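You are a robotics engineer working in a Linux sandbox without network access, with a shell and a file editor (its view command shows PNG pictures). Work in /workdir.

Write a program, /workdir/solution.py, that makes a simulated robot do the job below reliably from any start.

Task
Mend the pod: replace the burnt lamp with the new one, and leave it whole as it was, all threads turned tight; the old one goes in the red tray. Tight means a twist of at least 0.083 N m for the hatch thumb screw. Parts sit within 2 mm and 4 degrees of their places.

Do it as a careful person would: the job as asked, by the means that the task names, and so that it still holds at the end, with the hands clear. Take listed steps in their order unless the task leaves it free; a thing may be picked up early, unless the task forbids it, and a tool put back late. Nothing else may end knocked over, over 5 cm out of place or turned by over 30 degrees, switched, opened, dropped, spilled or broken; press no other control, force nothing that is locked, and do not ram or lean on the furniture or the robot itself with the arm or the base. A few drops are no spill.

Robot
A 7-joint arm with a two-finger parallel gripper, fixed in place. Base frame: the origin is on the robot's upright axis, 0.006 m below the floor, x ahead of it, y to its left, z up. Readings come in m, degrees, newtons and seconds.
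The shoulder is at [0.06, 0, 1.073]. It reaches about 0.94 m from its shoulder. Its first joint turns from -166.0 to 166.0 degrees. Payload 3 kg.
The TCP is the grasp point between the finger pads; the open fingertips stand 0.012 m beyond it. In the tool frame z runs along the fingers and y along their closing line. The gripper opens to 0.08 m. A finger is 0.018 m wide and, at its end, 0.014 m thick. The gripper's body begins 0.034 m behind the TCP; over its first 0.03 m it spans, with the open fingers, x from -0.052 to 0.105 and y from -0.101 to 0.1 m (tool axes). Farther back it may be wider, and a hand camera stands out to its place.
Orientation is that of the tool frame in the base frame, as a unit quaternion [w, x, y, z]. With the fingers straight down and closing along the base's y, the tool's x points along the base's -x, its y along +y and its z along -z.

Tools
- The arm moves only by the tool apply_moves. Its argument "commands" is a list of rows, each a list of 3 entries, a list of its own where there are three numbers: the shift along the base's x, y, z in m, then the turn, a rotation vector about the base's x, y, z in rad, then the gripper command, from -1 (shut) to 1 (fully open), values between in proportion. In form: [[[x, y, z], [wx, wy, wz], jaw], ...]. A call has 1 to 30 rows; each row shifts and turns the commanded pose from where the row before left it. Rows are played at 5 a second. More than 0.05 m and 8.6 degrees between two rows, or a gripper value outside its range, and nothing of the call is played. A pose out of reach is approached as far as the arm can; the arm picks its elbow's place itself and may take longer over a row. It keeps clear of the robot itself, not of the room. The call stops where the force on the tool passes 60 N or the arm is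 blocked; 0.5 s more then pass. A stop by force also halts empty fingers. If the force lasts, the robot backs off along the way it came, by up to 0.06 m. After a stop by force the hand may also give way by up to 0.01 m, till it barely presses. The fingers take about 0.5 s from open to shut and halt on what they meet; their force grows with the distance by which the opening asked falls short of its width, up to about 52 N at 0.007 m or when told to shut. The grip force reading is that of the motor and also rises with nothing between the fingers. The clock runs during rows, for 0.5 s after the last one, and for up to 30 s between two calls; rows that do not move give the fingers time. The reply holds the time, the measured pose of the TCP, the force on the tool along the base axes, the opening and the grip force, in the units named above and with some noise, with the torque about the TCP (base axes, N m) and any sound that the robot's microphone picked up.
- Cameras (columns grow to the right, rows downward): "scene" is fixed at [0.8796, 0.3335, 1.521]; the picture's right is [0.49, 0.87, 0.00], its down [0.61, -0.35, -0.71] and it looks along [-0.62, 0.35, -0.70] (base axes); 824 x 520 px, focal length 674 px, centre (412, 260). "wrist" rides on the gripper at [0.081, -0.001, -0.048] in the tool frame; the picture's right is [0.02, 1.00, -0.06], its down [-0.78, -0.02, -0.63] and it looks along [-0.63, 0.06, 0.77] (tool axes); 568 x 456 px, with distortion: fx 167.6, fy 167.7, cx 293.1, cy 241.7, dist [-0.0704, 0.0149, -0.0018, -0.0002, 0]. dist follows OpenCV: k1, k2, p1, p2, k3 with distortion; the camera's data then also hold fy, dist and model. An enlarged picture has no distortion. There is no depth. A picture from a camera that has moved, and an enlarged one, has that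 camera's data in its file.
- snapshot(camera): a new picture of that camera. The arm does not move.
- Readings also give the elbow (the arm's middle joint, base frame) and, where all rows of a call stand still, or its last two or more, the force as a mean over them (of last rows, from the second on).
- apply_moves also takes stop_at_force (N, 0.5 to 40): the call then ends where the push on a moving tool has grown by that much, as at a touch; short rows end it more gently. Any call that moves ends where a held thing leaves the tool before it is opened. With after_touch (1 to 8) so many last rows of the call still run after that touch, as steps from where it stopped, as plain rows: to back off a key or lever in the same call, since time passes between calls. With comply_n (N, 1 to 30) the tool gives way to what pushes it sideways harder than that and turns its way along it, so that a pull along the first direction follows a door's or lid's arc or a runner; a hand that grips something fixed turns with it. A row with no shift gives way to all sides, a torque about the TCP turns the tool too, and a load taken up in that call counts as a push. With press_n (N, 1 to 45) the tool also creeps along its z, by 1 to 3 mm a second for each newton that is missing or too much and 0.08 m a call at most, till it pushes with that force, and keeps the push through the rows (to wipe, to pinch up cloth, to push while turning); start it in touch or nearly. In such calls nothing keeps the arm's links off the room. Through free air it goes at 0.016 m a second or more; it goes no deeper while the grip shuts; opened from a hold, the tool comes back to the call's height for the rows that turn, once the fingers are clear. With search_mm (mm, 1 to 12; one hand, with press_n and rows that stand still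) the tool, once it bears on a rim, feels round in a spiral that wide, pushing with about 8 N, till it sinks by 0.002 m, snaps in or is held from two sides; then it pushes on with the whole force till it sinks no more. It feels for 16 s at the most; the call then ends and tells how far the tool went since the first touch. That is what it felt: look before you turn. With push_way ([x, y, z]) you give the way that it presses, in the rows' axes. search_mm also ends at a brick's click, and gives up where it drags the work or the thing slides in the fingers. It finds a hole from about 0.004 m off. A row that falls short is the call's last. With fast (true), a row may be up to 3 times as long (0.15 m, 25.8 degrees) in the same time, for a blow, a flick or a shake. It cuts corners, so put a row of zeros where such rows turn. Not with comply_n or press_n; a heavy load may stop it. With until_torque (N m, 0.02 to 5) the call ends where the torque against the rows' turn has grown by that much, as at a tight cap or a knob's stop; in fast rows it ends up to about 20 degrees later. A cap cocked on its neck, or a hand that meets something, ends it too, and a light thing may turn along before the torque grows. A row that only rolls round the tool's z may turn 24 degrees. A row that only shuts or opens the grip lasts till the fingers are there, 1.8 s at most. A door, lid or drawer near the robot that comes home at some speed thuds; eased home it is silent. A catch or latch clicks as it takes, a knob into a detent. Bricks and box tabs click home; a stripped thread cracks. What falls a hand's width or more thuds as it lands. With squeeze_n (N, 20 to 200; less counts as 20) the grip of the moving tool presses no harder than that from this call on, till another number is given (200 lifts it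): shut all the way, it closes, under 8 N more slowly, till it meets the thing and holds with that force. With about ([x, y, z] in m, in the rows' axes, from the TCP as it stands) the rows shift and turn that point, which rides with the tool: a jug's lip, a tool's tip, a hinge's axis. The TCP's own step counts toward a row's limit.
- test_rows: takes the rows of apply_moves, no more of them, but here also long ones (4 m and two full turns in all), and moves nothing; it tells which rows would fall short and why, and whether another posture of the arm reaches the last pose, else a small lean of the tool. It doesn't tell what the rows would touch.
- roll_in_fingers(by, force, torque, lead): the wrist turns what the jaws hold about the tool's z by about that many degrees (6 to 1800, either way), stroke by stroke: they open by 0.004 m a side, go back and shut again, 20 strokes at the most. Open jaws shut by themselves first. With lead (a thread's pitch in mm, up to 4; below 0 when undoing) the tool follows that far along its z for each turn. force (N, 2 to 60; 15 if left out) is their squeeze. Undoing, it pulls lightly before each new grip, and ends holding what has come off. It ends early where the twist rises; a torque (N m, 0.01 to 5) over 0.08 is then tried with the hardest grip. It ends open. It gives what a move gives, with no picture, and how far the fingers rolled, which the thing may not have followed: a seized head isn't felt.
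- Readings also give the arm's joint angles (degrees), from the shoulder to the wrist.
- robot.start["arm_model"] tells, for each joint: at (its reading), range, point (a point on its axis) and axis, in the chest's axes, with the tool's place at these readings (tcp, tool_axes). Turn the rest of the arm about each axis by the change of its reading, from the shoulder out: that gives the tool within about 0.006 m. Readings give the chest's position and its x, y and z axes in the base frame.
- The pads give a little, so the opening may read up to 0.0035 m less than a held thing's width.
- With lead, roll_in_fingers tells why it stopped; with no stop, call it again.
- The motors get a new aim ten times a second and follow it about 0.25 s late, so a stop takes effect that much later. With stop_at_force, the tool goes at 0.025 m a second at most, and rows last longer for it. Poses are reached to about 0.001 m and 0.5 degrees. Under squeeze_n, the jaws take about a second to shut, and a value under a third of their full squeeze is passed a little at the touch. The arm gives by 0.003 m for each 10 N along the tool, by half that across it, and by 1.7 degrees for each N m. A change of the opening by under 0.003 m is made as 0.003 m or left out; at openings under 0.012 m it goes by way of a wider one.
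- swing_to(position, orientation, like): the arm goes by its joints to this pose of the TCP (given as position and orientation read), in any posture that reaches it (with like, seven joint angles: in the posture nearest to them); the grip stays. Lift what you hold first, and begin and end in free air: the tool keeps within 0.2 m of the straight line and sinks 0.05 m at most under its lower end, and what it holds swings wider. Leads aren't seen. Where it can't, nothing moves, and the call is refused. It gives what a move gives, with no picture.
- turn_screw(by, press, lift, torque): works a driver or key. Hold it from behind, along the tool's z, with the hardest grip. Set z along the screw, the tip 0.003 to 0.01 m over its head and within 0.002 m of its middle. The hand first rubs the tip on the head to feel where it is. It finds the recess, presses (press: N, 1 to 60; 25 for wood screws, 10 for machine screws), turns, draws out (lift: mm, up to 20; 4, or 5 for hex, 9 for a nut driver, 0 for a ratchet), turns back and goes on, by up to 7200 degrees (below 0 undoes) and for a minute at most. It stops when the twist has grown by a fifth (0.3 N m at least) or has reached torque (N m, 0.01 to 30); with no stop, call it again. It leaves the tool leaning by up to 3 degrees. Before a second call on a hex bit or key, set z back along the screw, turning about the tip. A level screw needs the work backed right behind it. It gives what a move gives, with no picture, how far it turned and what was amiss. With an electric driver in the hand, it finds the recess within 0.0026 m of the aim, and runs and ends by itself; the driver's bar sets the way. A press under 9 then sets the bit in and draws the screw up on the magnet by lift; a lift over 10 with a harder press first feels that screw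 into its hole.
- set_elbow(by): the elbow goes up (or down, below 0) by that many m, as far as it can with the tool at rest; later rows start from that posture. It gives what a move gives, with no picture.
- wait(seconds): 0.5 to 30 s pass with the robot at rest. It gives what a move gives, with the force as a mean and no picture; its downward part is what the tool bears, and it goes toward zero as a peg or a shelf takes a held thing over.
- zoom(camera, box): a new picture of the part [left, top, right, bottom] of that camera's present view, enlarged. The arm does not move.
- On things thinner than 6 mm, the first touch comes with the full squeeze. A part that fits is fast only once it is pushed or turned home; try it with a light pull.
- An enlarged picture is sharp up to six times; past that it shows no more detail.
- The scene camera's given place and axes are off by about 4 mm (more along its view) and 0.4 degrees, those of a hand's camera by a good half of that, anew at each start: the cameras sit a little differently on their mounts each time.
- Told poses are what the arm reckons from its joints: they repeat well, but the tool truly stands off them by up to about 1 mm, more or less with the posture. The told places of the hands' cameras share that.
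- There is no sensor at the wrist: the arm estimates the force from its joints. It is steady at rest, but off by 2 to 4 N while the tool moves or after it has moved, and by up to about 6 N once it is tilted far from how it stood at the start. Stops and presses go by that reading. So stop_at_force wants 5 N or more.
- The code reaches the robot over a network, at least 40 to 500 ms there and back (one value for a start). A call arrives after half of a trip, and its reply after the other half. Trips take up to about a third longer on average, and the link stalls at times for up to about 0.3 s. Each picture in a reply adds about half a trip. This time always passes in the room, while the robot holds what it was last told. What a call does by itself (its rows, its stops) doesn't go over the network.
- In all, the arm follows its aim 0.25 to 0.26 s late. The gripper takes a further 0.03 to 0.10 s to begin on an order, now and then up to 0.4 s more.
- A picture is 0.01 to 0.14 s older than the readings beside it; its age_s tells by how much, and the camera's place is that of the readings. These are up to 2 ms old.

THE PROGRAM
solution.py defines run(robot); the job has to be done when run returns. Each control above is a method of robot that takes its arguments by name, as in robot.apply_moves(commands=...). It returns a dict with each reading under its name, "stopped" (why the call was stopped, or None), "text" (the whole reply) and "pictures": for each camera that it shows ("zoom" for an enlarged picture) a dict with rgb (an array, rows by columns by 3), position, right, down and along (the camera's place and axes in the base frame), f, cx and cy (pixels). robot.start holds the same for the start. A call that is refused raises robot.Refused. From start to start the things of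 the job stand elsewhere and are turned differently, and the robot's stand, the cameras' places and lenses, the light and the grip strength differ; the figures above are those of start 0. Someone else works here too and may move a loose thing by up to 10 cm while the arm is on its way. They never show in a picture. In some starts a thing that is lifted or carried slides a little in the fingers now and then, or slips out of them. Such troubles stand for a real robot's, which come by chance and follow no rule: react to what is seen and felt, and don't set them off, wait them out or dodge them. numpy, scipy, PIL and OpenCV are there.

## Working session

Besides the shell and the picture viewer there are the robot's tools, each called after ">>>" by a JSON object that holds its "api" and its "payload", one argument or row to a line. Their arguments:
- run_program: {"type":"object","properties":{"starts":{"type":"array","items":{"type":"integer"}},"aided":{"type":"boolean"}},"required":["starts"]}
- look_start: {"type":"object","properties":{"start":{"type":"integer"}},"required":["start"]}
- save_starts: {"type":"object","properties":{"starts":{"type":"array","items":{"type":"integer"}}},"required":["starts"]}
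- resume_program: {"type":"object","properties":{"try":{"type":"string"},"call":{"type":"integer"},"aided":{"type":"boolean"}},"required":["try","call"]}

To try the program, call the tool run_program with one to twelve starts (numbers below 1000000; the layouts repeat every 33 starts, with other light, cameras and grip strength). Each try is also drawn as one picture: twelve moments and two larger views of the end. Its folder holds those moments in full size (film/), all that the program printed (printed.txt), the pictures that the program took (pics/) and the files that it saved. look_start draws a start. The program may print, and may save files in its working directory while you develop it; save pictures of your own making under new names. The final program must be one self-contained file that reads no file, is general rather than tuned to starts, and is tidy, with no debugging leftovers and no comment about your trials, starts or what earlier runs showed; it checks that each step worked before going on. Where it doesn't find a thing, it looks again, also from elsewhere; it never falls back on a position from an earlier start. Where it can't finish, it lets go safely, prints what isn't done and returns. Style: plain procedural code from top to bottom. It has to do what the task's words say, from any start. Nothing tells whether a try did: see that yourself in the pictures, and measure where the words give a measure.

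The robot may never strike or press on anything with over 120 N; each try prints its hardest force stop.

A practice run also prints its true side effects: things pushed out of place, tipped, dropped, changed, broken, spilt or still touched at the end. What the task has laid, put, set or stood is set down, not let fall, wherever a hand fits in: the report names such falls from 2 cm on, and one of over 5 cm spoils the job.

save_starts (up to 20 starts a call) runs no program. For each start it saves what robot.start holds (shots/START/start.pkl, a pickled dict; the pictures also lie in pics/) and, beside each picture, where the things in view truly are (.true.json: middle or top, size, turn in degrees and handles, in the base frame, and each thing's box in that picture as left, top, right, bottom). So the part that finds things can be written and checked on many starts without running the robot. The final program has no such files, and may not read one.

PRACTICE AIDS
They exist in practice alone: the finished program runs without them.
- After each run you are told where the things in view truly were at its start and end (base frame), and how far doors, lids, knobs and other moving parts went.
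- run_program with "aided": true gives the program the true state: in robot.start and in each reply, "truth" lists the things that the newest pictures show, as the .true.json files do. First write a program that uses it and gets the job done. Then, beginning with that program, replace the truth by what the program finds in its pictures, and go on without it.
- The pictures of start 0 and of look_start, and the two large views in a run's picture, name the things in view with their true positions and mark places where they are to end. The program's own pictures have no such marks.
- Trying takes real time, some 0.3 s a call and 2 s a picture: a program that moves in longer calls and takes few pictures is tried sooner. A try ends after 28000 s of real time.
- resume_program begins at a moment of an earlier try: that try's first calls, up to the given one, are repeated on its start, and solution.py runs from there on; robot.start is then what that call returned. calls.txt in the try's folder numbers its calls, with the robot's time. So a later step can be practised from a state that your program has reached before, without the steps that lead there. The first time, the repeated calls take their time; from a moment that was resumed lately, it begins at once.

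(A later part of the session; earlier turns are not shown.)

```bash
cd /workdir && cat src/5_steps.py
```

```text
# ------------------------------------------------------- taking and leaving

def grip(T, opening, width):
    """Goes in along the fingers to the pose and shuts them; True where they then hold a thing of that width."""
    open_to(opening)
    settle(T @ pose((0, 0, -0.015)))
    if feel(T) and apart(hand(), T) > 2.5 * MM:
        feel(T, force=8)
    if apart(hand(), T) < 2.5 * MM and length(turn_between(hand(), T)) < np.radians(4):
        shut()
        if holds(width):
            return True
        open_to(opening)
    move(T @ pose((0, 0, -0.03)), 0.01)
    return False


def squared(T):
    """The pose in the tool frame of a thing that lay at T, once the flat pads have turned it square."""
    held = inverse(hand()) @ T
    across = held[:3, np.abs(held[1, :3]).argmax()]
    return swung(held, np.array([0, 0, 8 * MM]), np.cross(across * np.sign(across[1]), (0, 1, 0)))


def let_go():
    open_to(max(0.026, JOB["reading"]["width"] + 0.01))
    move(JOB["aim"] @ pose((0, 0, -0.025)), 0.01)


def in_hand(held, parts, width, radius):
    """Measures a held thing whose pose in the tool frame is about that; gives it anew, or None."""
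    if held is None or not holds(width):
        return None
    view = close_up((hand() @ held)[:3, 3], radius)
    T, share = fit([view], hand() @ held, parts, IN_FINGERS)
    if share < 0.65:
        guesses = [hand() @ pose(shift, turn((0, pitch, 0))) @ held
                   for shift in corners((-6, 0, 6), [0], (0, 4)) for pitch in (-0.15, 0, 0.15)]
        T, share = max((fit([view], T, parts, IN_FINGERS) for T in guesses), key=lambda result: result[1])
    return inverse(hand()) @ T if share > 0.45 else None


def set_down(goal):
    """Lowers what is held till it rests, at about the goal or under it, and lets go."""
    if not empty():
        move(raised(goal, 0.012), 0.01)
    for _ in range(3):
        if empty() or not feel(raised(goal, -0.012), 1 * MM, 6) or hand()[2, 3] < goal[2, 3] + 3 * MM:
            break
    move(raised(JOB["aim"], 0.5 * MM))
    let_go()


# ---------------------------------------------------------- the thumb screw

def reach_screw(yaw=0):
    """Looks at the screw and puts the open fingers round its head; gives its height over home, or None."""
    open_to(0.028)
    height = see_screw(JOB["view"]) if see_pod(HANDLE) else None
    if height is None:
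        return None
    T = leaned(fingers_down(on(JOB["pod"], SCREW_TOP)[:3, 3] + (height + 3 * MM) * UP,
                            yaw_of(JOB["pod"]) + np.radians(yaw)))
    settle(raised(T, 0.016))
    return None if feel(T, 2 * MM) and feel(T, force=8) else height


def roll(by, **options):
    """Runs the screw in or out between the fingers; gives why that stopped early."""
    reading = call("roll_in_fingers", by=float(by), lead=float(np.sign(by) * THREAD_PITCH / MM), **options)
    JOB["aim"] = hand()
    JOB["jaw"] = -1.0 if reading["width"] < 0.018 else reading["width"] / 0.04 - 1
    return reading["stopped"] or ""


def twist(way, force):
    """Gives the screw a quarter turn in or out with the hardest grip, pressing the pod down; True where it held fast.

    It holds fast where the wrist feels it twice, or where it drags the pod round on the board.
    """
    shut()
    press(force)
    before, stops, dragged = JOB["pod"], 0, False
    for _ in range(6):
        if dragged or not holds(SCREW_WIDTH):
            break
        arc = [JOB["aim"] @ pose(rotation=turn(way * np.radians(2.5 * k) * UP)) for k in range(1, 7)]
        stops += not follow(arc, press_n=force, until_torque=0.25)
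        follow_pod(HANDLE)
        dragged = -way * turn_between(before, JOB["pod"])[2] > np.radians(3)
    press(1)
    let_go()
    return dragged or stops >= 2


def undo_screw():
    """Breaks the screw loose and runs it out till it comes off its thread or rises no more."""
    for force in (8, 18, 30):
        if reach_screw(-45) is not None and not twist(-1, force):
            break
    before = 0.0
    for _ in range(9):
        height = reach_screw()
        if height is None:
            continue
        if "come off" in roll(-1800, force=30):
            feel(raised(JOB["aim"], -3 * MM), 0.7 * MM, 5)
        elif before < 3.5 * MM or height > before + 0.7 * MM:
            before = height
            continue
        let_go()
        return True
    return False


def tighten_screw():
    """Runs the screw home, gives it a hard twist, and checks that it then stands the full torque."""
    twisted = False
    for _ in range(14):
        height = reach_screw()
        if height is None:
            continue
        if "torque" not in roll(min(1800, 360 * (max(height, 0) / THREAD_PITCH + 1)), force=20, torque=TIGHT):
            continue
        if twisted and height < 1.2 * MM:
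            return True
        height = reach_screw(45)
        twisted = height is not None and height < 1.2 * MM
        if twisted:
            twist(1, 8)
        elif height is not None:
            roll(-360, force=30)
    return False


# ---------------------------------------------------------------- the hatch

def lift_hatch(hatch):
    """Takes the hatch by its handle and lifts it clear; gives its pose in the tool frame, or None."""
    travel(pulled_in(fingers_down(np.r_[hatch[:2, 3], max(hatch[2, 3], JOB["pod"][2, 3]) + 0.04], yaw_of(hatch))))
    hatch, share = fit([close_up(hatch[:3, 3], 0.075)], hatch, HATCH, SLIDES)
    T = hatch_grip(hatch)
    if share < 0.45 or T is None or not grip(T, 0.026, HANDLE_WIDTH):
        return None
    held = squared(hatch)
    if move(raised(JOB["aim"], 0.012), 1.5 * MM):
        move(raised(JOB["aim"], 0.02), 4 * MM)
    held = in_hand(held, HELD_HATCH, HANDLE_WIDTH, 0.075)
    if held is None:
        set_down(T)
    return held


def take_hatch_off():
    """Stands the hatch, with the loose screw in its hole, on the board beside the pod."""
    hatch = JOB["pod"]
    for _ in range(5):
        spot = free_spot(59, 25, 39 * MM, [(5, -76, 0), (5, 76, 0)])
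        hatch = find_hatch(hatch) if see_pod([]) else None
        if spot is None or hatch is None:
            return False
        held = lift_hatch(hatch)
        if held is None:
            continue
        if apart(hatch, JOB["pod"]) < 2 * MM and nose_shift() > 6 * MM:     # the pod still hangs on the screw
            set_down(hatch @ inverse(held))
            undo_screw()
            continue
        place = on(spot, HATCH_DEPTH * UP)
        travel(raised(place, 0.02) @ inverse(held), 0.047)
        now = in_hand(held, HELD_HATCH, HANDLE_WIDTH, 0.075)
        set_down(place @ inverse(held if now is None else now))
        hatch = find_hatch(hand() @ held)
        if hatch is None:
            return False
        if hatch[2, 3] < JOB["pod"][2, 3] - 0.03 and tilt_of(hatch) < 20:
            JOB["hatch"] = hatch
            return True
    return False


def lower_hatch(held):
    """Tucks the hatch into the bay, nose end first; True where it came down to its seat."""
    nose = np.array([56.5 * MM, 0, -HATCH_DEPTH]) * JOB["size"]
    way = [leaned(JOB["pod"] @ pose((x * MM, 0, z * MM * JOB["size"]))
                  @ swung(np.eye(4), nose, (0, np.radians(pitch), 0)) @ inverse(held))
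           for x, z, pitch in ((-2, 24, 3.5), (-2, 12.5, 3.5), (1.6, 12.5, 3.5), (1.2, 10, 0), (0.6, 8, 0), (0.6, -3, 0))]
    settle(way[0])
    for T in way[1:]:
        if feel(T, 0.8 * MM, 8):
            break
    return holds(HANDLE_WIDTH) and (hand() @ held)[2, 3] < JOB["pod"][2, 3] + 1.5 * MM


def put_hatch_back():
    hatch = JOB.pop("hatch")
    for _ in range(7):
        hatch = find_hatch(hatch) if see_pod([]) else None
        if hatch is None:
            return False
        if apart(hatch, JOB["pod"]) < 1.8 * MM and length(turn_between(hatch, JOB["pod"])) < np.radians(2):
            return True
        held = lift_hatch(hatch)
        if held is None:
            continue
        for _ in range(3):
            travel(leaned(raised(JOB["pod"], 0.035) @ inverse(held)))
            hatch = hand() @ held
            if not holds(HANDLE_WIDTH) or not (nose_shift() < 1.3 * MM or see_pod([], 0, -60)):
                break
            now = in_hand(held, HELD_HATCH, HANDLE_WIDTH, 0.075)
            held = held if now is None else now
            if lower_hatch(held):
                break
        let_go()
    return False


# ---------------------------------------------------------------- the lamps

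def pry_lamp_out():
    """Levers the burnt lamp off its blade, as a straight pull would lift the pod; gives its pose in the tool frame."""
    if not see_pod(POST, -30):
        return None
    seat = on(JOB["pod"], SEAT)
    lamp, share = fit([close_up(seat[:3, 3], 0.04)], seat, BURNT_IN_BAY, SLIDES)
    if share < 0.5 or not grip(leaned(fingers_down(lamp[:3, 3] + 19 * MM * UP, yaw_of(seat))), 0.026, LAMP_WIDTH):
        return None
    held = inverse(hand()) @ lamp
    JOB["heard"] = ""
    heel, start = on(lamp, (-16 * MM, 0, 0))[:3, 3], JOB["aim"]
    for degrees in range(2, 27, 2):
        if "pop" not in JOB["heard"] and holds(LAMP_WIDTH):
            follow([swung(start, heel, -np.radians(degrees - k) * seat[:3, 1]) for k in (1, 0)])
    if move(raised(JOB["aim"], 0.008), 2 * MM):
        move(raised(start, 0.03), 5 * MM)
    if not holds(LAMP_WIDTH):
        let_go()
        return None
    return held


def pick_lamp(lamp, plan, burnt):
    """Takes up a loose lamp; gives its pose in the tool frame, or None."""
    if plan is None:
        return None
    T, width = plan
    travel(T @ pose((0, 0, -0.035)))
    now, share = fit([close_up(lamp[:3, 3], 0.04)], lamp, lamp_parts(lamp[:3, 3], burnt), SLIDES)
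    T = now @ inverse(lamp) @ T
    if share < 0.4 or not grip(T, width * JOB["size"] + 8 * MM, width):
        return None
    if (T[:3, 0] + 0.1 * T[:3, 1]) @ now[:3, 0] < 0:
        now = now @ level_pose((0, 0, 0), np.pi)
    held = squared(now)
    move(T @ pose((0, 0, -0.025)), 6 * MM)
    if not holds(width):
        let_go()
        return None
    return held


def in_tray(lamp):
    return (np.abs((inverse(JOB["tray"]) @ on(lamp, LAMP_MIDDLE))[:3, 3]) < np.r_[JOB["tray sides"] - 8 * MM, 8 * MM]).all()


def lay_in_tray(held):
    points = obstacles()
    points = points[length(points - JOB["tray"][:3, 3]) > 0.06]
    options = [leaned(fingers_down(JOB["tray"][:3, 3] + 11 * MM * UP, yaw)) for yaw in np.radians(np.arange(0, 360, 10))]
    goal = max((T for T in options if wrist_allows(T)), key=lambda T: min(0.02, gap_to(hand_boxes(0.03), T, points))
               - 0.002 * length(turn_between(T, JOB["aim"])))
    travel(raised(goal, 0.07))
    if empty():
        let_go()
    elif see_tray(snapshot("wrist")) or find_tray():
        goal[:2, 3] = JOB["tray"][:2, 3]
        travel(leaned(raised(goal, 0.03)), 0)
        set_down(leaned(goal))


def scrap_burnt_lamp():
    if not find_tray():
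        return False
    held = pry_lamp_out()
    for _ in range(6):
        if held is not None:
            lay_in_tray(held)
        lamp = find_lamp(hand()[:3, 3], True)
        if lamp is None:
            return False
        see_tray(snapshot("wrist"))
        if in_tray(lamp):
            return True
        seated = apart(lamp, on(JOB["pod"], SEAT)) < 2.5 * MM
        held = pry_lamp_out() if seated else pick_lamp(lamp, lamp_grip(lamp), True)
    return False


def move_lamp_aside(held, spot):
    """Sets a lamp down upright on a free spot, where it can be taken square across its width."""
    goal = spot @ inverse(held)
    goal = swung(goal, spot[:3, 3], (yaw_of(spot) - yaw_of(goal)) * UP)
    travel(raised(goal, 0.03))
    set_down(goal)


def push_home():
    JOB["heard"] = ""
    for force in (10, 20, 30, 38, 45):
        if "snap" not in JOB["heard"]:
            press(force)
    press(1)


def press_lamp_down(lamp):
    """Pushes a lamp that stands too high on its blade home with the shut fingertips."""
    T = leaned(fingers_down(on(lamp, LAMP_TOP)[:3, 3], yaw_of(JOB["pod"])) @ pose((0, 0, -FINGERTIP)))
    open_to(0)
    settle(raised(T, 0.008))
    feel(raised(T, -0.006), 1 * MM)
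    push_home()
    let_go()


def plug_lamp_in(held):
    held = pose(held[:3, 3] * [1, 0, 1]) @ fingers_down((0, 0, 0), 0)
    if travel(pulled_in(over_pod(-35, 0, 60))) and see_pod(POST + placed(SOCKET, SEAT), -35):
        seat = on(JOB["pod"], SEAT)
        for height in (0.016, 0.009):
            now = in_hand(held, NEW_LAMP, LAMP_WIDTH, 0.03)
            held = held if now is None else now
            if holds(LAMP_WIDTH):
                settle(leaned(raised(seat, height) @ inverse(held)))
        if holds(LAMP_WIDTH):
            feel(leaned(seat @ inverse(held)), 1 * MM)
        if holds(LAMP_WIDTH):
            push_home()
    let_go()


def fit_new_lamp():
    near, pressed = carry(JOB["pod"], (0.2, -0.05, 0)), False
    for _ in range(10):
        lamp = find_lamp(near, False)
        if lamp is None:
            return False
        near = lamp[:3, 3]
        if in_bay(near) and see_pod(POST, -30):
            off = near - on(JOB["pod"], SEAT)[:3, 3]
            if length(off) < 1.5 * MM and tilt_of(lamp) < 3:
                return True
            if length(off[:2]) < 1.5 * MM and tilt_of(lamp) < 8 and not pressed:
                press_lamp_down(lamp)
                pressed = True
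                continue
        pressed = False
        plan = lamp_grip(lamp)
        if plan is None:
            return False
        square = plan[1] == LAMP_WIDTH and (inverse(plan[0]) @ lamp)[2, 2] < -np.cos(np.radians(4))
        spot = None if square else lamp_spot()
        if spot is None and not square:
            return False
        held = pick_lamp(lamp, plan, False)
        if held is not None:
            plug_lamp_in(held) if square else move_lamp_aside(held, spot)
            near = hand()[:3, 3]
    return False


# ------------------------------------------------------------------ the job

def stand_clear():
    """Sets down what is still held and takes the open hand up."""
    if not empty() and hand()[2, 3] > JOB["pod"][2, 3] + 0.04:
        spot = lamp_spot()
        if spot is not None:
            travel(fingers_down(spot[:3, 3] + 0.06 * UP, yaw_of(spot)))
        feel(raised(JOB["aim"], board_height() - hand()[2, 3]), 3 * MM)
    if JOB["jaw"] == -1:
        let_go()
    move(pulled_in(raised(JOB["aim"], 0.1)))


def run(robot):
    JOB.clear()
    JOB.update(robot=robot, reading=robot.start, heard="", jaw=1.0, size=1.0, mount=np.eye(4),
               clutter=np.zeros((0, 3)))
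    JOB["shoulder"] = np.add(robot.start["chest position"], robot.start["arm_model"]["point"][1])
    JOB["wrist middle"] = np.mean(robot.start["arm_model"]["range"][6])
    JOB["aim"] = hand()
    JOB["lens"] = snapshot("wrist")
    steps = [("find the pod", survey),
             ("undo the thumb screw", undo_screw),
             ("take the hatch off", take_hatch_off),
             ("put the burnt lamp in the red tray", scrap_burnt_lamp),
             ("fit the new lamp", fit_new_lamp),
             ("put the hatch back", put_hatch_back),
             ("tighten the thumb screw", tighten_screw)]
    try:
        while steps and steps[0][1]():
            steps.pop(0)
    except robot.Refused as refusal:
        print("The robot refused a call:", refusal)
    print("Not done: " + "; ".join(name for name, _ in steps) if steps else "The pod is mended.")
    stand_clear()
```

```bash
cd /workdir && ls runs | tail -15; cat dev/build.py; cat dev/lg; cat dev/ed.py; cat dev/off.py; cat dev/t48.py; python dev/ev.py '027*'
```

```text
026_start42
026_start43
026_start44
027_start45
027_start46
027_start47
027_start49
027_start50
027_start51
027_start52
027_start53
027_start54
027_start55
027_start56
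027_start57
import sys,glob,re,pickle
import numpy as np
src=''.join(open(f).read() for f in sorted(glob.glob('/workdir/src/[0-9]*.py')))
if len(sys.argv)>1 and sys.argv[1]=='clean':
    open('/workdir/solution.py','w').write(src); sys.exit()
names=re.findall(r'^def (\w+)',''.join(open(f).read() for f in sorted(glob.glob('/workdir/src/[4-9]*.py'))),re.M)
steps="survey undo_screw take_hatch_off scrap_burnt_lamp fit_new_lamp put_hatch_back tighten_screw".split()
skip=set(open('/workdir/dev/skip.txt').read().split())
quiet=[n for n in "see_screw see_tray lamp_grip hatch_grip measure_hatch measure_lamp nose_shift leaflet_points in_tray".split() if n in names]+['search']
loud=[n for n in names if n not in skip and n not in steps and n not in quiet]
res=b''; extra=''
if len(sys.argv)>2:
    J=pickle.load(open(sys.argv[1],'rb'))
    for k,v in J.items():
        if isinstance(v,dict) and 'log' in v: v['log']=np.zeros(v['log'].shape[:2]+(0,),np.float32)
    res=pickle.dumps(J); extra='\n'+open(sys.argv[2]).read()
open('/workdir/solution.py','w').write(src+'\n_LOUD=%r\n_QUIET=%r\n_SAVE=True\n_RESUME=%r\n'%(loud,quiet,res)+'_INJECT=%s\n'%__import__('os').environ.get('INJ','{}')+open('/workdir/dev/debug.py').read()+extra)
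#!/bin/bash
# lg run from_regex [to_regex] [filter-out regex]
awk -v a="$2" -v b="${3:-NEVERMATCH}" '$0~a{p=1} p{print} p&&$0~b{exit}' /workdir/runs/$1/log.txt | sed 's/  */ /g; s/, / /g; s/stopped in row \([0-9]*\): the force on the tool changed.*aske/TOUCH\1/; s/ -\?0\.0 -\?0\.0\]/]/g' | grep -v -E "${4:-NEVERMATCH}" | cut -c1-200
def sub(f,a,b):
    s=open(f).read(); assert s.count(a)==1,(f,a,s.count(a)); open(f,'w').write(s.replace(a,b))
def block(f,a,b,new):
    s=open(f).read(); i=s.index(a); j=s.index(b,i) if b else len(s); open(f,'w').write(s[:i]+new+s[j:])
V='src/2_vision.py'; M='src/3_motion.py'; F='src/4_find.py'; S='src/5_steps.py'; H='src/1_shapes.py'
import glob,pickle,json,time,sys
from PIL import Image
for f in sorted(glob.glob('/workdir/src/[0-9]*.py')): exec(compile(open(f).read(),f,'exec'))
np.set_printoptions(precision=4,suppress=True,linewidth=200)
JOB.update(size=1.0,mount=np.eye(4),reading={'width':0.08})
_h=[np.eye(4)]
def hand(): return _h[0]
def V(c,H=None,w=0.08):
    if 'tcp' in c: H=pose(c['tcp'],c['R']); w=c['width']
    _h[0]=H; JOB['reading']['width']=w
    v=view_of(c,H is not None); v['rgb']=c['rgb']; return v
def L(f): return pickle.load(open('/workdir/runs/'+f+'.pkl','rb'))
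def start(n):
    s=pickle.load(open(f'/workdir/shots/{n}/start.pkl','rb')); w,x,y,z=s['orientation']
    t={}
    for k in ('scene','wrist'):
        for th in json.load(open(f'/workdir/shots/{n}/pics/000_{k}.true.json'))['things']: t[th['name']]=th
    return V(s['pictures']['scene']),V(s['pictures']['wrist'],pose(s['position'],Rotation.from_quat([x,y,z,w]).as_matrix())),t
STARTS=sorted(int(p.split('/')[-1]) for p in glob.glob('/workdir/shots/*'))
def draw(view,T,parts,im=None):
    if im is None: im=np.clip(np.exp(view['log'])-12,0,255).astype(np.uint8)
    c=edges(view,T,parts,0.0007)
    if c:
        S,N,Q,ok,sc=c; uv=pixels(view,carry(T,S)); e=np.abs(((uv-Q)*N).sum(1))
        for p,o,d,s in zip(uv,ok,e,sc): cv2.circle(im,(int(round(p[0])),int(round(p[1]))),1,(0,255,0) if o and d<max(1,.00035*s) else (255,0,255),-1)
    return im
def tile(ims,cols,out='c',w=None):
    if w: ims=[cv2.resize(i,(w,int(i.shape[0]*w/i.shape[1])),interpolation=cv2.INTER_AREA) for i in ims]
    h=max(i.shape[0] for i in ims); w=max(i.shape[1] for i in ims); W=np.zeros((h*((len(ims)+cols-1)//cols),w*cols,3),np.uint8)
    for n,i in enumerate(ims): W[n//cols*h:n//cols*h+i.shape[0],n%cols*w:n%cols*w+i.shape[1]]=i
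    Image.fromarray(W).save('/workdir/pics/'+out+'.png')
import os
_ord={}
def rundir(r): return sorted(glob.glob(f'/workdir/runs/{r}'))[-1]
def loadview(d,v):
    if d not in _ord: _ord[d]=dict(zip(sorted(pickle.load(open(d+'/fits.pkl','rb'))[1])[::-1],sorted(glob.glob(d+'/pics/*.png'),key=lambda p:int(p.split('/')[-1].split('_')[0]))[::-1]))
    f=_ord[d][v['call']]; v=dict(v)
    v['rgb']=np.array(Image.open(f).convert('RGB')); v['log']=np.log(cv2.GaussianBlur(v['rgb'].astype(np.float32),(0,0),0.8)+12); return v
def fits(r,sel=None):
    d=rundir(r); F,W=pickle.load(open(d+'/fits.pkl','rb')); out=[]
    for f in F:
        if sel is None or f['k'] in sel or f['who'] in sel:
            f['views']=[loadview(d,v) for v in f['views']]; f['run']=d.split('/')[-1]; out.append(f)
    return out
def getview(r,n):
    d=rundir(r); F,W=pickle.load(open(d+'/fits.pkl','rb')); v=loadview(d,W[n]); JOB.update(v['job']); return v
def use(f): JOB.update(size=f['size'],mount=f['mount'])
def fmt(x):
    e = Rotation.from_matrix(x[:3, :3] @ (np.diag([1., -1, -1]) if x[2, 2] < 0 else np.eye(3))).as_euler("ZYX", degrees=True)
    return "[%.1f %.1f %.1f|%.1f %.1f %.1f]" % (*(x[:3, 3] * 1000), *e)
def label(im,s): cv2.putText(im,s,(4,16),0,0.55,(0,0,0),3); cv2.putText(im,s,(4,16),0,0.55,(255,255,0),1); return im
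exec(open('/workdir/dev/off.py').read())
cases=[]
for d in sorted(glob.glob('runs/027_*'))+sorted(glob.glob('runs/02[89]_*')):
    F,W=pickle.load(open(d+'/fits.pkl','rb'))
    ns=[n for n in W if 'two_views' in W[n]['stack'] and 'scrap_burnt_lamp' in W[n]['stack']]
    seen=[]
    for a,b in zip(ns[::2],ns[1::2]):
        tr=W[b]['truth']['burnt lamp']; JOB.update(W[b]['job']); c=np.array(tr[0])
        vs=[loadview(d,W[a]),loadview(d,W[b])]
        if in_bay(c) and all(in_picture(v,pixels(v,c),70) for v in vs) and not any(length(c-s)<.004 for s in seen):
            seen.append(c); cases.append((d[9:],a,vs,tr,W[b]['job']))
pickle.dump(cases,open('/tmp/bay.pkl','wb')); print(len(cases))
ims=[]
for name,a,vs,tr,job in cases[:12]:
    JOB.update(job); v=vs[1]; u=pixels(v,np.array(tr[0])).astype(int)
    ch=v['log']@np.float32((0.9,-1.15,0)); ch=ch-np.median(ch)
    g=np.clip(128+ch*220,0,255).astype(np.uint8)
    im=np.dstack([g]*3); crop=lambda i: np.pad(i,((120,120),(120,120),(0,0)))[u[1]:u[1]+240,u[0]:u[0]+240]
    ims+=[label(crop(v['rgb']).copy(),f'{name} {a}'),crop(im)]
tile(ims,6)
027_start45 twF pop 
    SLIP #151 scrap_burnt_lamp/lay_in_tray pod[-63.7 0.6 49.9|-10.8 -0.1 -0.5]
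    #158 measure_lamp=(None #162 measure_lamp=(None #166 measure_lamp=(None #172 measure_lamp=(None #176 measure_lamp=(None #180 measure_lamp=(None #186 measure_lamp=(None #190 measure_lamp=(None #194 measure_lamp=(None #200 measure_lamp=(None #204 measure_lamp=(None #208 measure_lamp=(None #214 measure_lamp=(None #218 measure_lamp=(None #222 measure_lamp=(None #222 find_lamp=None #222 scrap_burnt_lamp=False | lift_hatch1 find_lamp1 | Not done: put the burnt lamp in the red tray; fit the new lamp; put the hatch back; tighten the thumb screw / calls 224 sim 599 cpu 22
027_start46 twF pop 
    SLIP #135 scrap_burnt_lamp/lay_in_tray pod[-58.0 22.6 50.3|0.3 -0.3 -0.1]
    #142 measure_lamp=(None #146 in_tray=False 
    SLIP #196 fit_new_lamp/plug_lamp_in pod[227.3 -109.2 10.5|149.7 -0.1 -0.2]
    snap | pick_lamp3 lift_hatch1 plug_lamp_in2 find_lamp5 | Not done: put the hatch back; tighten the thumb screw / calls 250 sim 596 cpu 26
027_start47 #18 REACH(survey) twF pop 
    SLIP #152 scrap_burnt_lamp/lay_in_tray pod[-64.3 -5.2 49.6|-5.3 -0.1 -0.2]
    #159 measure_lamp=(None #163 measure_lamp=(None #167 measure_lamp=(None #173 measure_lamp=(None #177 measure_lamp=(None #181 measure_lamp=(None #187 measure_lamp=(None #191 measure_lamp=(None #195 measure_lamp=(None #201 measure_lamp=(None #205 measure_lamp=(None #211 measure_lamp=(None #219 measure_lamp=(None #219 find_lamp=None #219 scrap_burnt_lamp=False | lift_hatch1 find_lamp1 | Not done: put the burnt lamp in the red tray; fit the new lamp; put the hatch back; tighten the thumb screw / calls 221 sim 595 cpu 19
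027_start49 twF pop 
    SLIP #126 scrap_burnt_lamp/pry_lamp_out pod[-14.7 -0.6 25.9|-0.0 -0.2 -0.0]
    #128 pry_lamp_out=None #137 measure_lamp=(None #141 measure_lamp=(None #151 measure_lamp=(None #155 measure_lamp=(None #165 measure_lamp=(None #169 measure_lamp=(None #179 measure_lamp=(None #183 measure_lamp=(None #193 measure_lamp=(None #193 find_lamp=None #193 scrap_burnt_lamp=False | lift_hatch1 find_lamp1 | Not done: put the burnt lamp in the red tray; fit the new lamp; put the hatch back; tighten the thumb screw / calls 195 sim 463 cpu 15
027_start50 twF pop 
    SLIP #138 scrap_burnt_lamp/pry_lamp_out pod[-16.9 0.9 20.7|-0.1 -3.9 0.2]
    #140 pry_lamp_out=None #145 in_tray=False 
    SLIP #193 fit_new_lamp/plug_lamp_in pod[244.8 -63.8 50.8|-45.8 -0.3 0.2]
    #202 pick_lamp=None snap | pick_lamp6 lift_hatch1 plug_lamp_in2 find_lamp8 | Not done: put the hatch back; tighten the thumb screw / calls 304 sim 766 cpu 35
027_start51 twF pop 
    SLIP #129 scrap_burnt_lamp/lay_in_tray pod[-62.2 -4.8 49.1|13.6 -0.4 0.2]
    #136 measure_lamp=(None #146 measure_lamp=(None #156 measure_lamp=(None #164 measure_lamp=(None #170 measure_lamp=(None #180 measure_lamp=(None #184 find_lamp=None #184 scrap_burnt_lamp=False | lift_hatch1 find_lamp1 | Not done: put the burnt lamp in the red tray; fit the new lamp; put the hatch back; tighten the thumb screw / calls 186 sim 462 cpu 15
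027_start52 twF pop 
    SLIP #139 scrap_burnt_lamp/lay_in_tray pod[-35.8 9.0 49.4|-0.2 -0.1 0.0]
    #146 in_tray=False #146 lamp_grip=None #146 pick_lamp=None #153 in_tray=False #153 lamp_grip=None #153 pick_lamp=None #160 in_tray=False #171 touch(grip) #172 STOP grip stopped in row 1: the force on the tool passed its limit at 60 N (the  #175 grip=False #175 pick_lamp=None #184 measure_lamp=(None #188 measure_lamp=(None #198 measure_lamp=(None #202 measure_lamp=(None #212 measure_lamp=(None #216 measure_lamp=(None #226 measure_lamp=(None #230 measure_lamp=(None #240 measure_lamp=(None #244 measure_lamp=(None #244 find_lamp=None #244 scrap_burnt_lamp=False | pick_lamp3 lift_hatch1 find_lamp4 | Not done: put the burnt lamp in the red tray; fit the new lamp; put the hatch back; tighten the thumb screw / calls 246 sim 619 cpu 36
027_start53 twF pop 
    SLIP #136 scrap_burnt_lamp/pry_lamp_out pod[-16.7 0.6 21.4|-0.1 -3.4 0.4]
    #138 pry_lamp_out=None #143 in_tray=False 
    SLIP #192 fit_new_lamp/plug_lamp_in pod[236.8 47.0 50.0|179.8 0.0 0.1]
    snap | pick_lamp3 lift_hatch1 plug_lamp_in2 find_lamp5 | Not done: put the hatch back; tighten the thumb screw / calls 242 sim 624 cpu 30
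027_start54 twF pop 
    SLIP #138 scrap_burnt_lamp/pry_lamp_out pod[-16.9 -0.3 17.3|0.1 -8.1 -0.3]
    #140 pry_lamp_out=None #145 in_tray=False 
    SLIP #195 fit_new_lamp/move_lamp_aside pod[220.8 -50.2 31.3|20.2 -5.7 -0.1]
    #207 pick_lamp=None #217 find_lamp=None #217 fit_new_lamp=False | pick_lamp3 lift_hatch1 find_lamp5 | Not done: fit the new lamp; put the hatch back; tighten the thumb screw / calls 219 sim 575 cpu 24
027_start55 twF pop 
    SLIP #129 scrap_burnt_lamp/pry_lamp_out pod[-15.0 -0.8 25.1|0.3 0.2 -0.1]
    #131 pry_lamp_out=None #136 in_tray=False #136 lamp_grip=None #136 pick_lamp=None #143 in_tray=False #143 lamp_grip=None #143 pick_lamp=None #150 in_tray=False #150 lamp_grip=None #150 pick_lamp=None #157 measure_lamp=(None #161 in_tray=False #161 lamp_grip=None #161 pick_lamp=None #168 in_tray=False #168 lamp_grip=None #168 pick_lamp=None #175 measure_lamp=(None #179 in_tray=False #179 lamp_grip=None #179 pick_lamp=None #179 scrap_burnt_lamp=False | pick_lamp6 lift_hatch1 find_lamp6 | Not done: put the burnt lamp in the red tray; fit the new lamp; put the hatch back; tighten the thumb screw / calls 182 sim 509 cpu 72
027_start56 twF pop 
    SLIP #127 scrap_burnt_lamp/lay_in_tray pod[-59.9 11.6 49.9|3.4 0.3 0.1]
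    #136 measure_lamp=(None #140 in_tray=False #140 lamp_grip=None #140 pick_lamp=None #151 measure_lamp=(None #157 in_tray=False #157 lamp_grip=None #157 pick_lamp=None #168 measure_lamp=(None #174 in_tray=False #174 lamp_grip=None #174 pick_lamp=None #185 measure_lamp=(None #189 measure_lamp=(None #195 in_tray=False #195 lamp_grip=None #195 pick_lamp=None #202 measure_lamp=(None #210 measure_lamp=(None #216 measure_lamp=(None #220 in_tray=False #220 lamp_grip=None #220 pick_lamp=None #231 measure_lamp=(None #235 measure_lamp=(None #241 in_tray=False #241 lamp_grip=None #241 pick_lamp=None #241 scrap_burnt_lamp=False | pick_lamp6 lift_hatch1 find_lamp6 | Not done: put the burnt lamp in the red tray; fit the new lamp; put the hatch back; tighten the thumb screw / calls 244 sim 647 cpu 63
027_start57 twF pop 
    SLIP #139 scrap_burnt_lamp/pry_lamp_out pod[-16.2 0.1 21.3|0.2 -4.6 0.2]
    #141 pry_lamp_out=None #150 measure_lamp=(None #154 measure_lamp=(None #174 measure_lamp=(None #192 measure_lamp=(None #202 measure_lamp=(None #202 find_lamp=None #202 scrap_burnt_lamp=False | lift_hatch1 find_lamp1 | Not done: put the burnt lamp in the red tray; fit the new lamp; put the hatch back; tighten the thumb screw / calls 204 sim 577 cpu 15
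```

```bash
cd /workdir && cp -r src src_v3 && python dev/build.py clean && python -c "import ast;ast.parse(open('solution.py').read())" && wc -l solution.py && grep -c -i "inject\|truth" solution.py
```

```text
1340 solution.py
0
```

>>> {"api": "run_program", "payload": {
  "starts": [150,200,203,206,209,212,215,218,221,224,227,230]
}}

```text
start 150: the program ran to its end; ended at 872 s after 320 calls; force stops 0; side effects: none; picture: runs/028_start150/film.png
truly, at the start (base frame, m): pod hatch middle [0.297, 0.732, 0.808], turned -8.0 degrees; new lamp middle [0.508, 0.676, 0.746], turned 169.0 degrees; hatch thumb screw middle [0.335, 0.727, 0.816], turned -126.0 degrees; red tray top [0.045, 0.741, 0.744], turned -103.0 degrees
truly, at the end (base frame, m): pod hatch middle [0.298, 0.73, 0.808], turned -10.0 degrees; hatch thumb screw middle [0.336, 0.723, 0.815], turned -30.0 degrees; burnt lamp middle [0.046, 0.744, 0.75], turned -30.0 degrees; red tray top [0.045, 0.743, 0.744], turned -103.0 degrees; engine pod middle [0.294, 0.731, 0.777], turned -10.0 degrees; engine pod board middle [0.275, 0.71, 0.742], turned 5.0 degrees; engine pod leaflet middle [0.246, 1.01, 0.863], turned -15.0 degrees; red tray middle [0.045, 0.743, 0.748], turned -103.0 degrees
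The pod is mended.

start 200: the program ran to its end; ended at 794 s after 304 calls; force stops 0; side effects: none; picture: runs/028_start200/film.png
truly, at the start (base frame, m): pod hatch middle [0.695, 0.448, 0.818], turned -60.0 degrees; new lamp middle [0.794, 0.222, 0.757], turned 138.0 degrees; hatch thumb screw middle [0.714, 0.415, 0.825], turned 154.0 degrees; red tray top [0.529, 0.618, 0.754], turned -13.0 degrees
truly, at the end (base frame, m): pod hatch middle [0.693, 0.442, 0.818], turned -53.0 degrees; hatch thumb screw middle [0.716, 0.412, 0.824], turned -51.0 degrees; burnt lamp middle [0.534, 0.619, 0.761], turned -71.0 degrees; red tray top [0.531, 0.619, 0.754], turned -13.0 degrees; engine pod middle [0.69, 0.445, 0.787], turned -53.0 degrees; engine pod board middle [0.679, 0.452, 0.753], turned -41.0 degrees; red tray middle [0.531, 0.619, 0.758], turned -13.0 degrees; engine pod leaflet middle [0.961, 0.646, 0.874], turned -26.0 degrees
The pod is mended.

start 203: the program ran to its end; ended at 796 s after 297 calls; force stops 0; side effects: none; picture: runs/028_start203/film.png
truly, at the start (base frame, m): pod hatch middle [0.332, 0.693, 0.829], turned -3.0 degrees; new lamp middle [0.47, 0.559, 0.756], turned 119.0 degrees; hatch thumb screw middle [0.371, 0.691, 0.836], turned 168.0 degrees; red tray top [0.08, 0.742, 0.763], turned -10.0 degrees; red tray middle [0.08, 0.742, 0.767], turned -10.0 degrees
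truly, at the end (base frame, m): pod hatch middle [0.334, 0.696, 0.829], turned -4.0 degrees; hatch thumb screw middle [0.372, 0.693, 0.835], turned -14.0 degrees; burnt lamp middle [0.081, 0.744, 0.77], turned -60.0 degrees; red tray top [0.081, 0.744, 0.763], turned -10.0 degrees; engine pod middle [0.329, 0.696, 0.797], turned -4.0 degrees; engine pod board middle [0.349, 0.698, 0.762], turned -3.0 degrees; red tray middle [0.081, 0.744, 0.767], turned -10.0 degrees; engine pod leaflet middle [0.349, 1.036, 0.882], turned 8.0 degrees
The pod is mended.

start 206: the program ran to its end; ended at 679 s after 284 calls; force stops 0; side effects: none; picture: runs/028_start206/film.png
truly, at the start (base frame, m): pod hatch middle [0.272, 0.67, 0.809], turned 9.0 degrees; new lamp middle [0.427, 0.523, 0.742], turned -1.0 degrees; hatch thumb screw middle [0.308, 0.676, 0.816], turned 48.0 degrees; red tray top [0.013, 0.676, 0.748], turned 75.0 degrees; red tray middle [0.013, 0.676, 0.752], turned 75.0 degrees; engine pod middle [0.268, 0.67, 0.779], turned 9.0 degrees; engine pod board middle [0.243, 0.652, 0.747], turned 2.0 degrees
truly, at the end (base frame, m): pod hatch middle [0.274, 0.668, 0.809], turned 8.0 degrees; hatch thumb screw middle [0.309, 0.673, 0.815], turned -17.0 degrees; burnt lamp middle [0.012, 0.676, 0.754], turned 0.0 degrees; red tray top [0.013, 0.676, 0.748], turned 75.0 degrees; engine pod middle [0.269, 0.667, 0.779], turned 8.0 degrees; engine pod board middle [0.243, 0.653, 0.747], turned 2.0 degrees; red tray middle [0.013, 0.676, 0.752], turned 75.0 degrees; engine pod leaflet middle [0.148, 0.983, 0.868], turned -2.0 degrees
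The pod is mended.

start 209: the program ran to its end; ended at 751 s after 290 calls; force stops 1, the hardest at 60 N; side effects: none; picture: runs/028_start209/film.png
truly, at the start (base frame, m): pod hatch middle [0.38, 0.537, 0.825], turned -37.0 degrees; new lamp middle [0.556, 0.313, 0.762], turned 97.0 degrees; hatch thumb screw middle [0.411, 0.514, 0.832], turned -159.0 degrees; red tray top [0.237, 0.726, 0.76], turned -154.0 degrees; engine pod middle [0.377, 0.539, 0.794], turned -37.0 degrees; engine pod board middle [0.362, 0.511, 0.758], turned -46.0 degrees
truly, at the end (base frame, m): pod hatch middle [0.388, 0.534, 0.825], turned -38.0 degrees; hatch thumb screw middle [0.418, 0.511, 0.831], turned 140.0 degrees; burnt lamp middle [0.246, 0.726, 0.767], turned -31.0 degrees; red tray top [0.247, 0.726, 0.76], turned -154.0 degrees; engine pod middle [0.384, 0.537, 0.794], turned -38.0 degrees; engine pod board middle [0.372, 0.511, 0.758], turned -46.0 degrees; engine pod leaflet middle [0.622, 0.717, 0.88], turned -40.0 degrees; red tray middle [0.247, 0.726, 0.764], turned -154.0 degrees
The pod is mended.

start 212: the program ran to its end; ended at 817 s after 292 calls; force stops 0; side effects: none; picture: runs/028_start212/film.png
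truly, at the start (base frame, m): pod hatch middle [0.325, 0.753, 0.823], turned -10.0 degrees; new lamp middle [0.51, 0.614, 0.752], turned 1.0 degrees; hatch thumb screw middle [0.362, 0.746, 0.829], turned -10.0 degrees; red tray top [0.042, 0.782, 0.759], turned 93.0 degrees; engine pod middle [0.32, 0.753, 0.792], turned -10.0 degrees
truly, at the end (base frame, m): pod hatch middle [0.326, 0.749, 0.823], turned -13.0 degrees; hatch thumb screw middle [0.363, 0.74, 0.829], turned 161.0 degrees; burnt lamp middle [0.043, 0.783, 0.765], turned 30.0 degrees; red tray top [0.042, 0.783, 0.759], turned 93.0 degrees; engine pod middle [0.322, 0.75, 0.792], turned -13.0 degrees; engine pod board middle [0.305, 0.753, 0.758], turned 3.0 degrees; engine pod leaflet middle [0.377, 1.04, 0.878], turned 5.0 degrees; red tray middle [0.042, 0.783, 0.763], turned 93.0 degrees
The pod is mended.

start 215: the program ran to its end; ended at 739 s after 297 calls; force stops 0; side effects: none; picture: runs/028_start215/film.png
truly, at the start (base frame, m): pod hatch middle [0.303, 0.725, 0.813], turned -9.0 degrees; new lamp middle [0.579, 0.602, 0.753], turned -63.0 degrees; hatch thumb screw middle [0.341, 0.719, 0.82], turned -9.0 degrees; red tray top [0.08, 0.734, 0.75], turned -121.0 degrees
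truly, at the end (base frame, m): pod hatch middle [0.302, 0.725, 0.813], turned -9.0 degrees; hatch thumb screw middle [0.339, 0.719, 0.82], turned 42.0 degrees; burnt lamp middle [0.078, 0.736, 0.757], turned -40.0 degrees; red tray top [0.078, 0.736, 0.75], turned -121.0 degrees; engine pod middle [0.297, 0.726, 0.783], turned -9.0 degrees; engine pod board middle [0.298, 0.693, 0.749], turned -3.0 degrees; engine pod leaflet middle [0.4, 0.953, 0.87], turned -1.0 degrees; red tray middle [0.078, 0.736, 0.755], turned -121.0 degrees
The pod is mended.

start 218: the program ran to its end; ended at 875 s after 294 calls; force stops 1, the hardest at 60 N; side effects: none; picture: runs/028_start218/film.png
truly, at the start (base frame, m): pod hatch middle [0.229, 0.671, 0.814], turned -18.0 degrees; new lamp middle [0.491, 0.635, 0.753], turned 146.0 degrees; hatch thumb screw middle [0.265, 0.659, 0.821], turned 99.0 degrees; red tray top [0.023, 0.73, 0.751], turned -59.0 degrees; red tray middle [0.023, 0.73, 0.755], turned -59.0 degrees
truly, at the end (base frame, m): pod hatch middle [0.232, 0.67, 0.814], turned -19.0 degrees; hatch thumb screw middle [0.267, 0.657, 0.82], turned 131.0 degrees; burnt lamp middle [0.024, 0.732, 0.757], turned 30.0 degrees; engine pod middle [0.227, 0.671, 0.784], turned -19.0 degrees; engine pod board middle [0.256, 0.655, 0.749], turned -5.0 degrees; red tray middle [0.023, 0.732, 0.755], turned -59.0 degrees; engine pod leaflet middle [0.206, 0.961, 0.87], turned 8.0 degrees
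The pod is mended.

start 221: the program ran to its end; ended at 817 s after 278 calls; force stops 0; side effects: none; picture: runs/028_start221/film.png
truly, at the start (base frame, m): pod hatch middle [0.267, 0.744, 0.807], turned 5.0 degrees; new lamp middle [0.497, 0.661, 0.746], turned -52.0 degrees; hatch thumb screw middle [0.305, 0.747, 0.813], turned -159.0 degrees; red tray top [0.047, 0.776, 0.744], turned -81.0 degrees
truly, at the end (base frame, m): pod hatch middle [0.266, 0.745, 0.807], turned 5.0 degrees; hatch thumb screw middle [0.304, 0.748, 0.813], turned 14.0 degrees; burnt lamp middle [0.045, 0.778, 0.75], turned 20.0 degrees; red tray top [0.047, 0.778, 0.744], turned -81.0 degrees; engine pod middle [0.263, 0.745, 0.776], turned 5.0 degrees; engine pod board middle [0.291, 0.728, 0.742], turned 2.0 degrees; engine pod leaflet middle [0.184, 1.016, 0.863], turned 11.0 degrees; red tray middle [0.047, 0.778, 0.748], turned -81.0 degrees
The pod is mended.

start 224: the program ran to its end; ended at 844 s after 314 calls; force stops 0; side effects: none; picture: runs/028_start224/film.png
truly, at the start (base frame, m): pod hatch middle [0.238, 0.643, 0.823], turned 8.0 degrees; new lamp middle [0.449, 0.54, 0.762], turned 166.0 degrees; hatch thumb screw middle [0.276, 0.649, 0.83], turned 140.0 degrees; red tray top [-0.02, 0.685, 0.76], turned -99.0 degrees
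truly, at the end (base frame, m): pod hatch middle [0.239, 0.644, 0.823], turned 8.0 degrees; hatch thumb screw middle [0.276, 0.649, 0.829], turned 99.0 degrees; burnt lamp middle [-0.021, 0.685, 0.767], turned -60.0 degrees; red tray top [-0.02, 0.686, 0.76], turned -99.0 degrees; engine pod middle [0.235, 0.643, 0.793], turned 8.0 degrees; engine pod board middle [0.221, 0.641, 0.759], turned -2.0 degrees; engine pod leaflet middle [0.155, 0.94, 0.879], turned -7.0 degrees; red tray middle [-0.02, 0.686, 0.765], turned -99.0 degrees
The pod is mended.

start 227: the program ran to its end; ended at 803 s after 305 calls; force stops 0; side effects: none; picture: runs/028_start227/film.png
truly, at the start (base frame, m): pod hatch middle [0.317, 0.747, 0.808], turned -13.0 degrees; new lamp middle [0.557, 0.582, 0.738], turned -123.0 degrees; hatch thumb screw middle [0.354, 0.739, 0.815], turned -1.0 degrees; red tray top [0.118, 0.771, 0.744], turned -125.0 degrees
truly, at the end (base frame, m): pod hatch middle [0.317, 0.748, 0.808], turned -14.0 degrees; hatch thumb screw middle [0.354, 0.738, 0.814], turned 83.0 degrees; burnt lamp middle [0.119, 0.774, 0.75], turned -40.0 degrees; red tray top [0.119, 0.775, 0.744], turned -125.0 degrees; engine pod middle [0.313, 0.749, 0.777], turned -14.0 degrees; engine pod board middle [0.34, 0.73, 0.743], turned 1.0 degrees; engine pod leaflet middle [0.394, 1.001, 0.864], turned -5.0 degrees; red tray middle [0.119, 0.775, 0.748], turned -125.0 degrees
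The pod is mended.

start 230: the program ran to its end; ended at 891 s after 321 calls; force stops 0; side effects: none; picture: runs/028_start230/film.png
truly, at the start (base frame, m): pod hatch middle [0.25, 0.728, 0.82], turned -6.0 degrees; new lamp middle [0.465, 0.667, 0.758], turned -140.0 degrees; hatch thumb screw middle [0.288, 0.724, 0.826], turned -6.0 degrees; red tray top [-0.011, 0.739, 0.756], turned -170.0 degrees
truly, at the end (base frame, m): pod hatch middle [0.253, 0.723, 0.82], turned -8.0 degrees; hatch thumb screw middle [0.291, 0.718, 0.826], turned 50.0 degrees; burnt lamp middle [-0.007, 0.727, 0.762], turned 18.0 degrees; red tray top [-0.008, 0.737, 0.756], turned -171.0 degrees; engine pod middle [0.249, 0.724, 0.789], turned -8.0 degrees; engine pod board middle [0.244, 0.734, 0.754], turned 6.0 degrees; red tray middle [-0.008, 0.737, 0.76], turned -171.0 degrees; engine pod leaflet middle [0.118, 1.013, 0.875], turned 18.0 degrees
The pod is mended.
```

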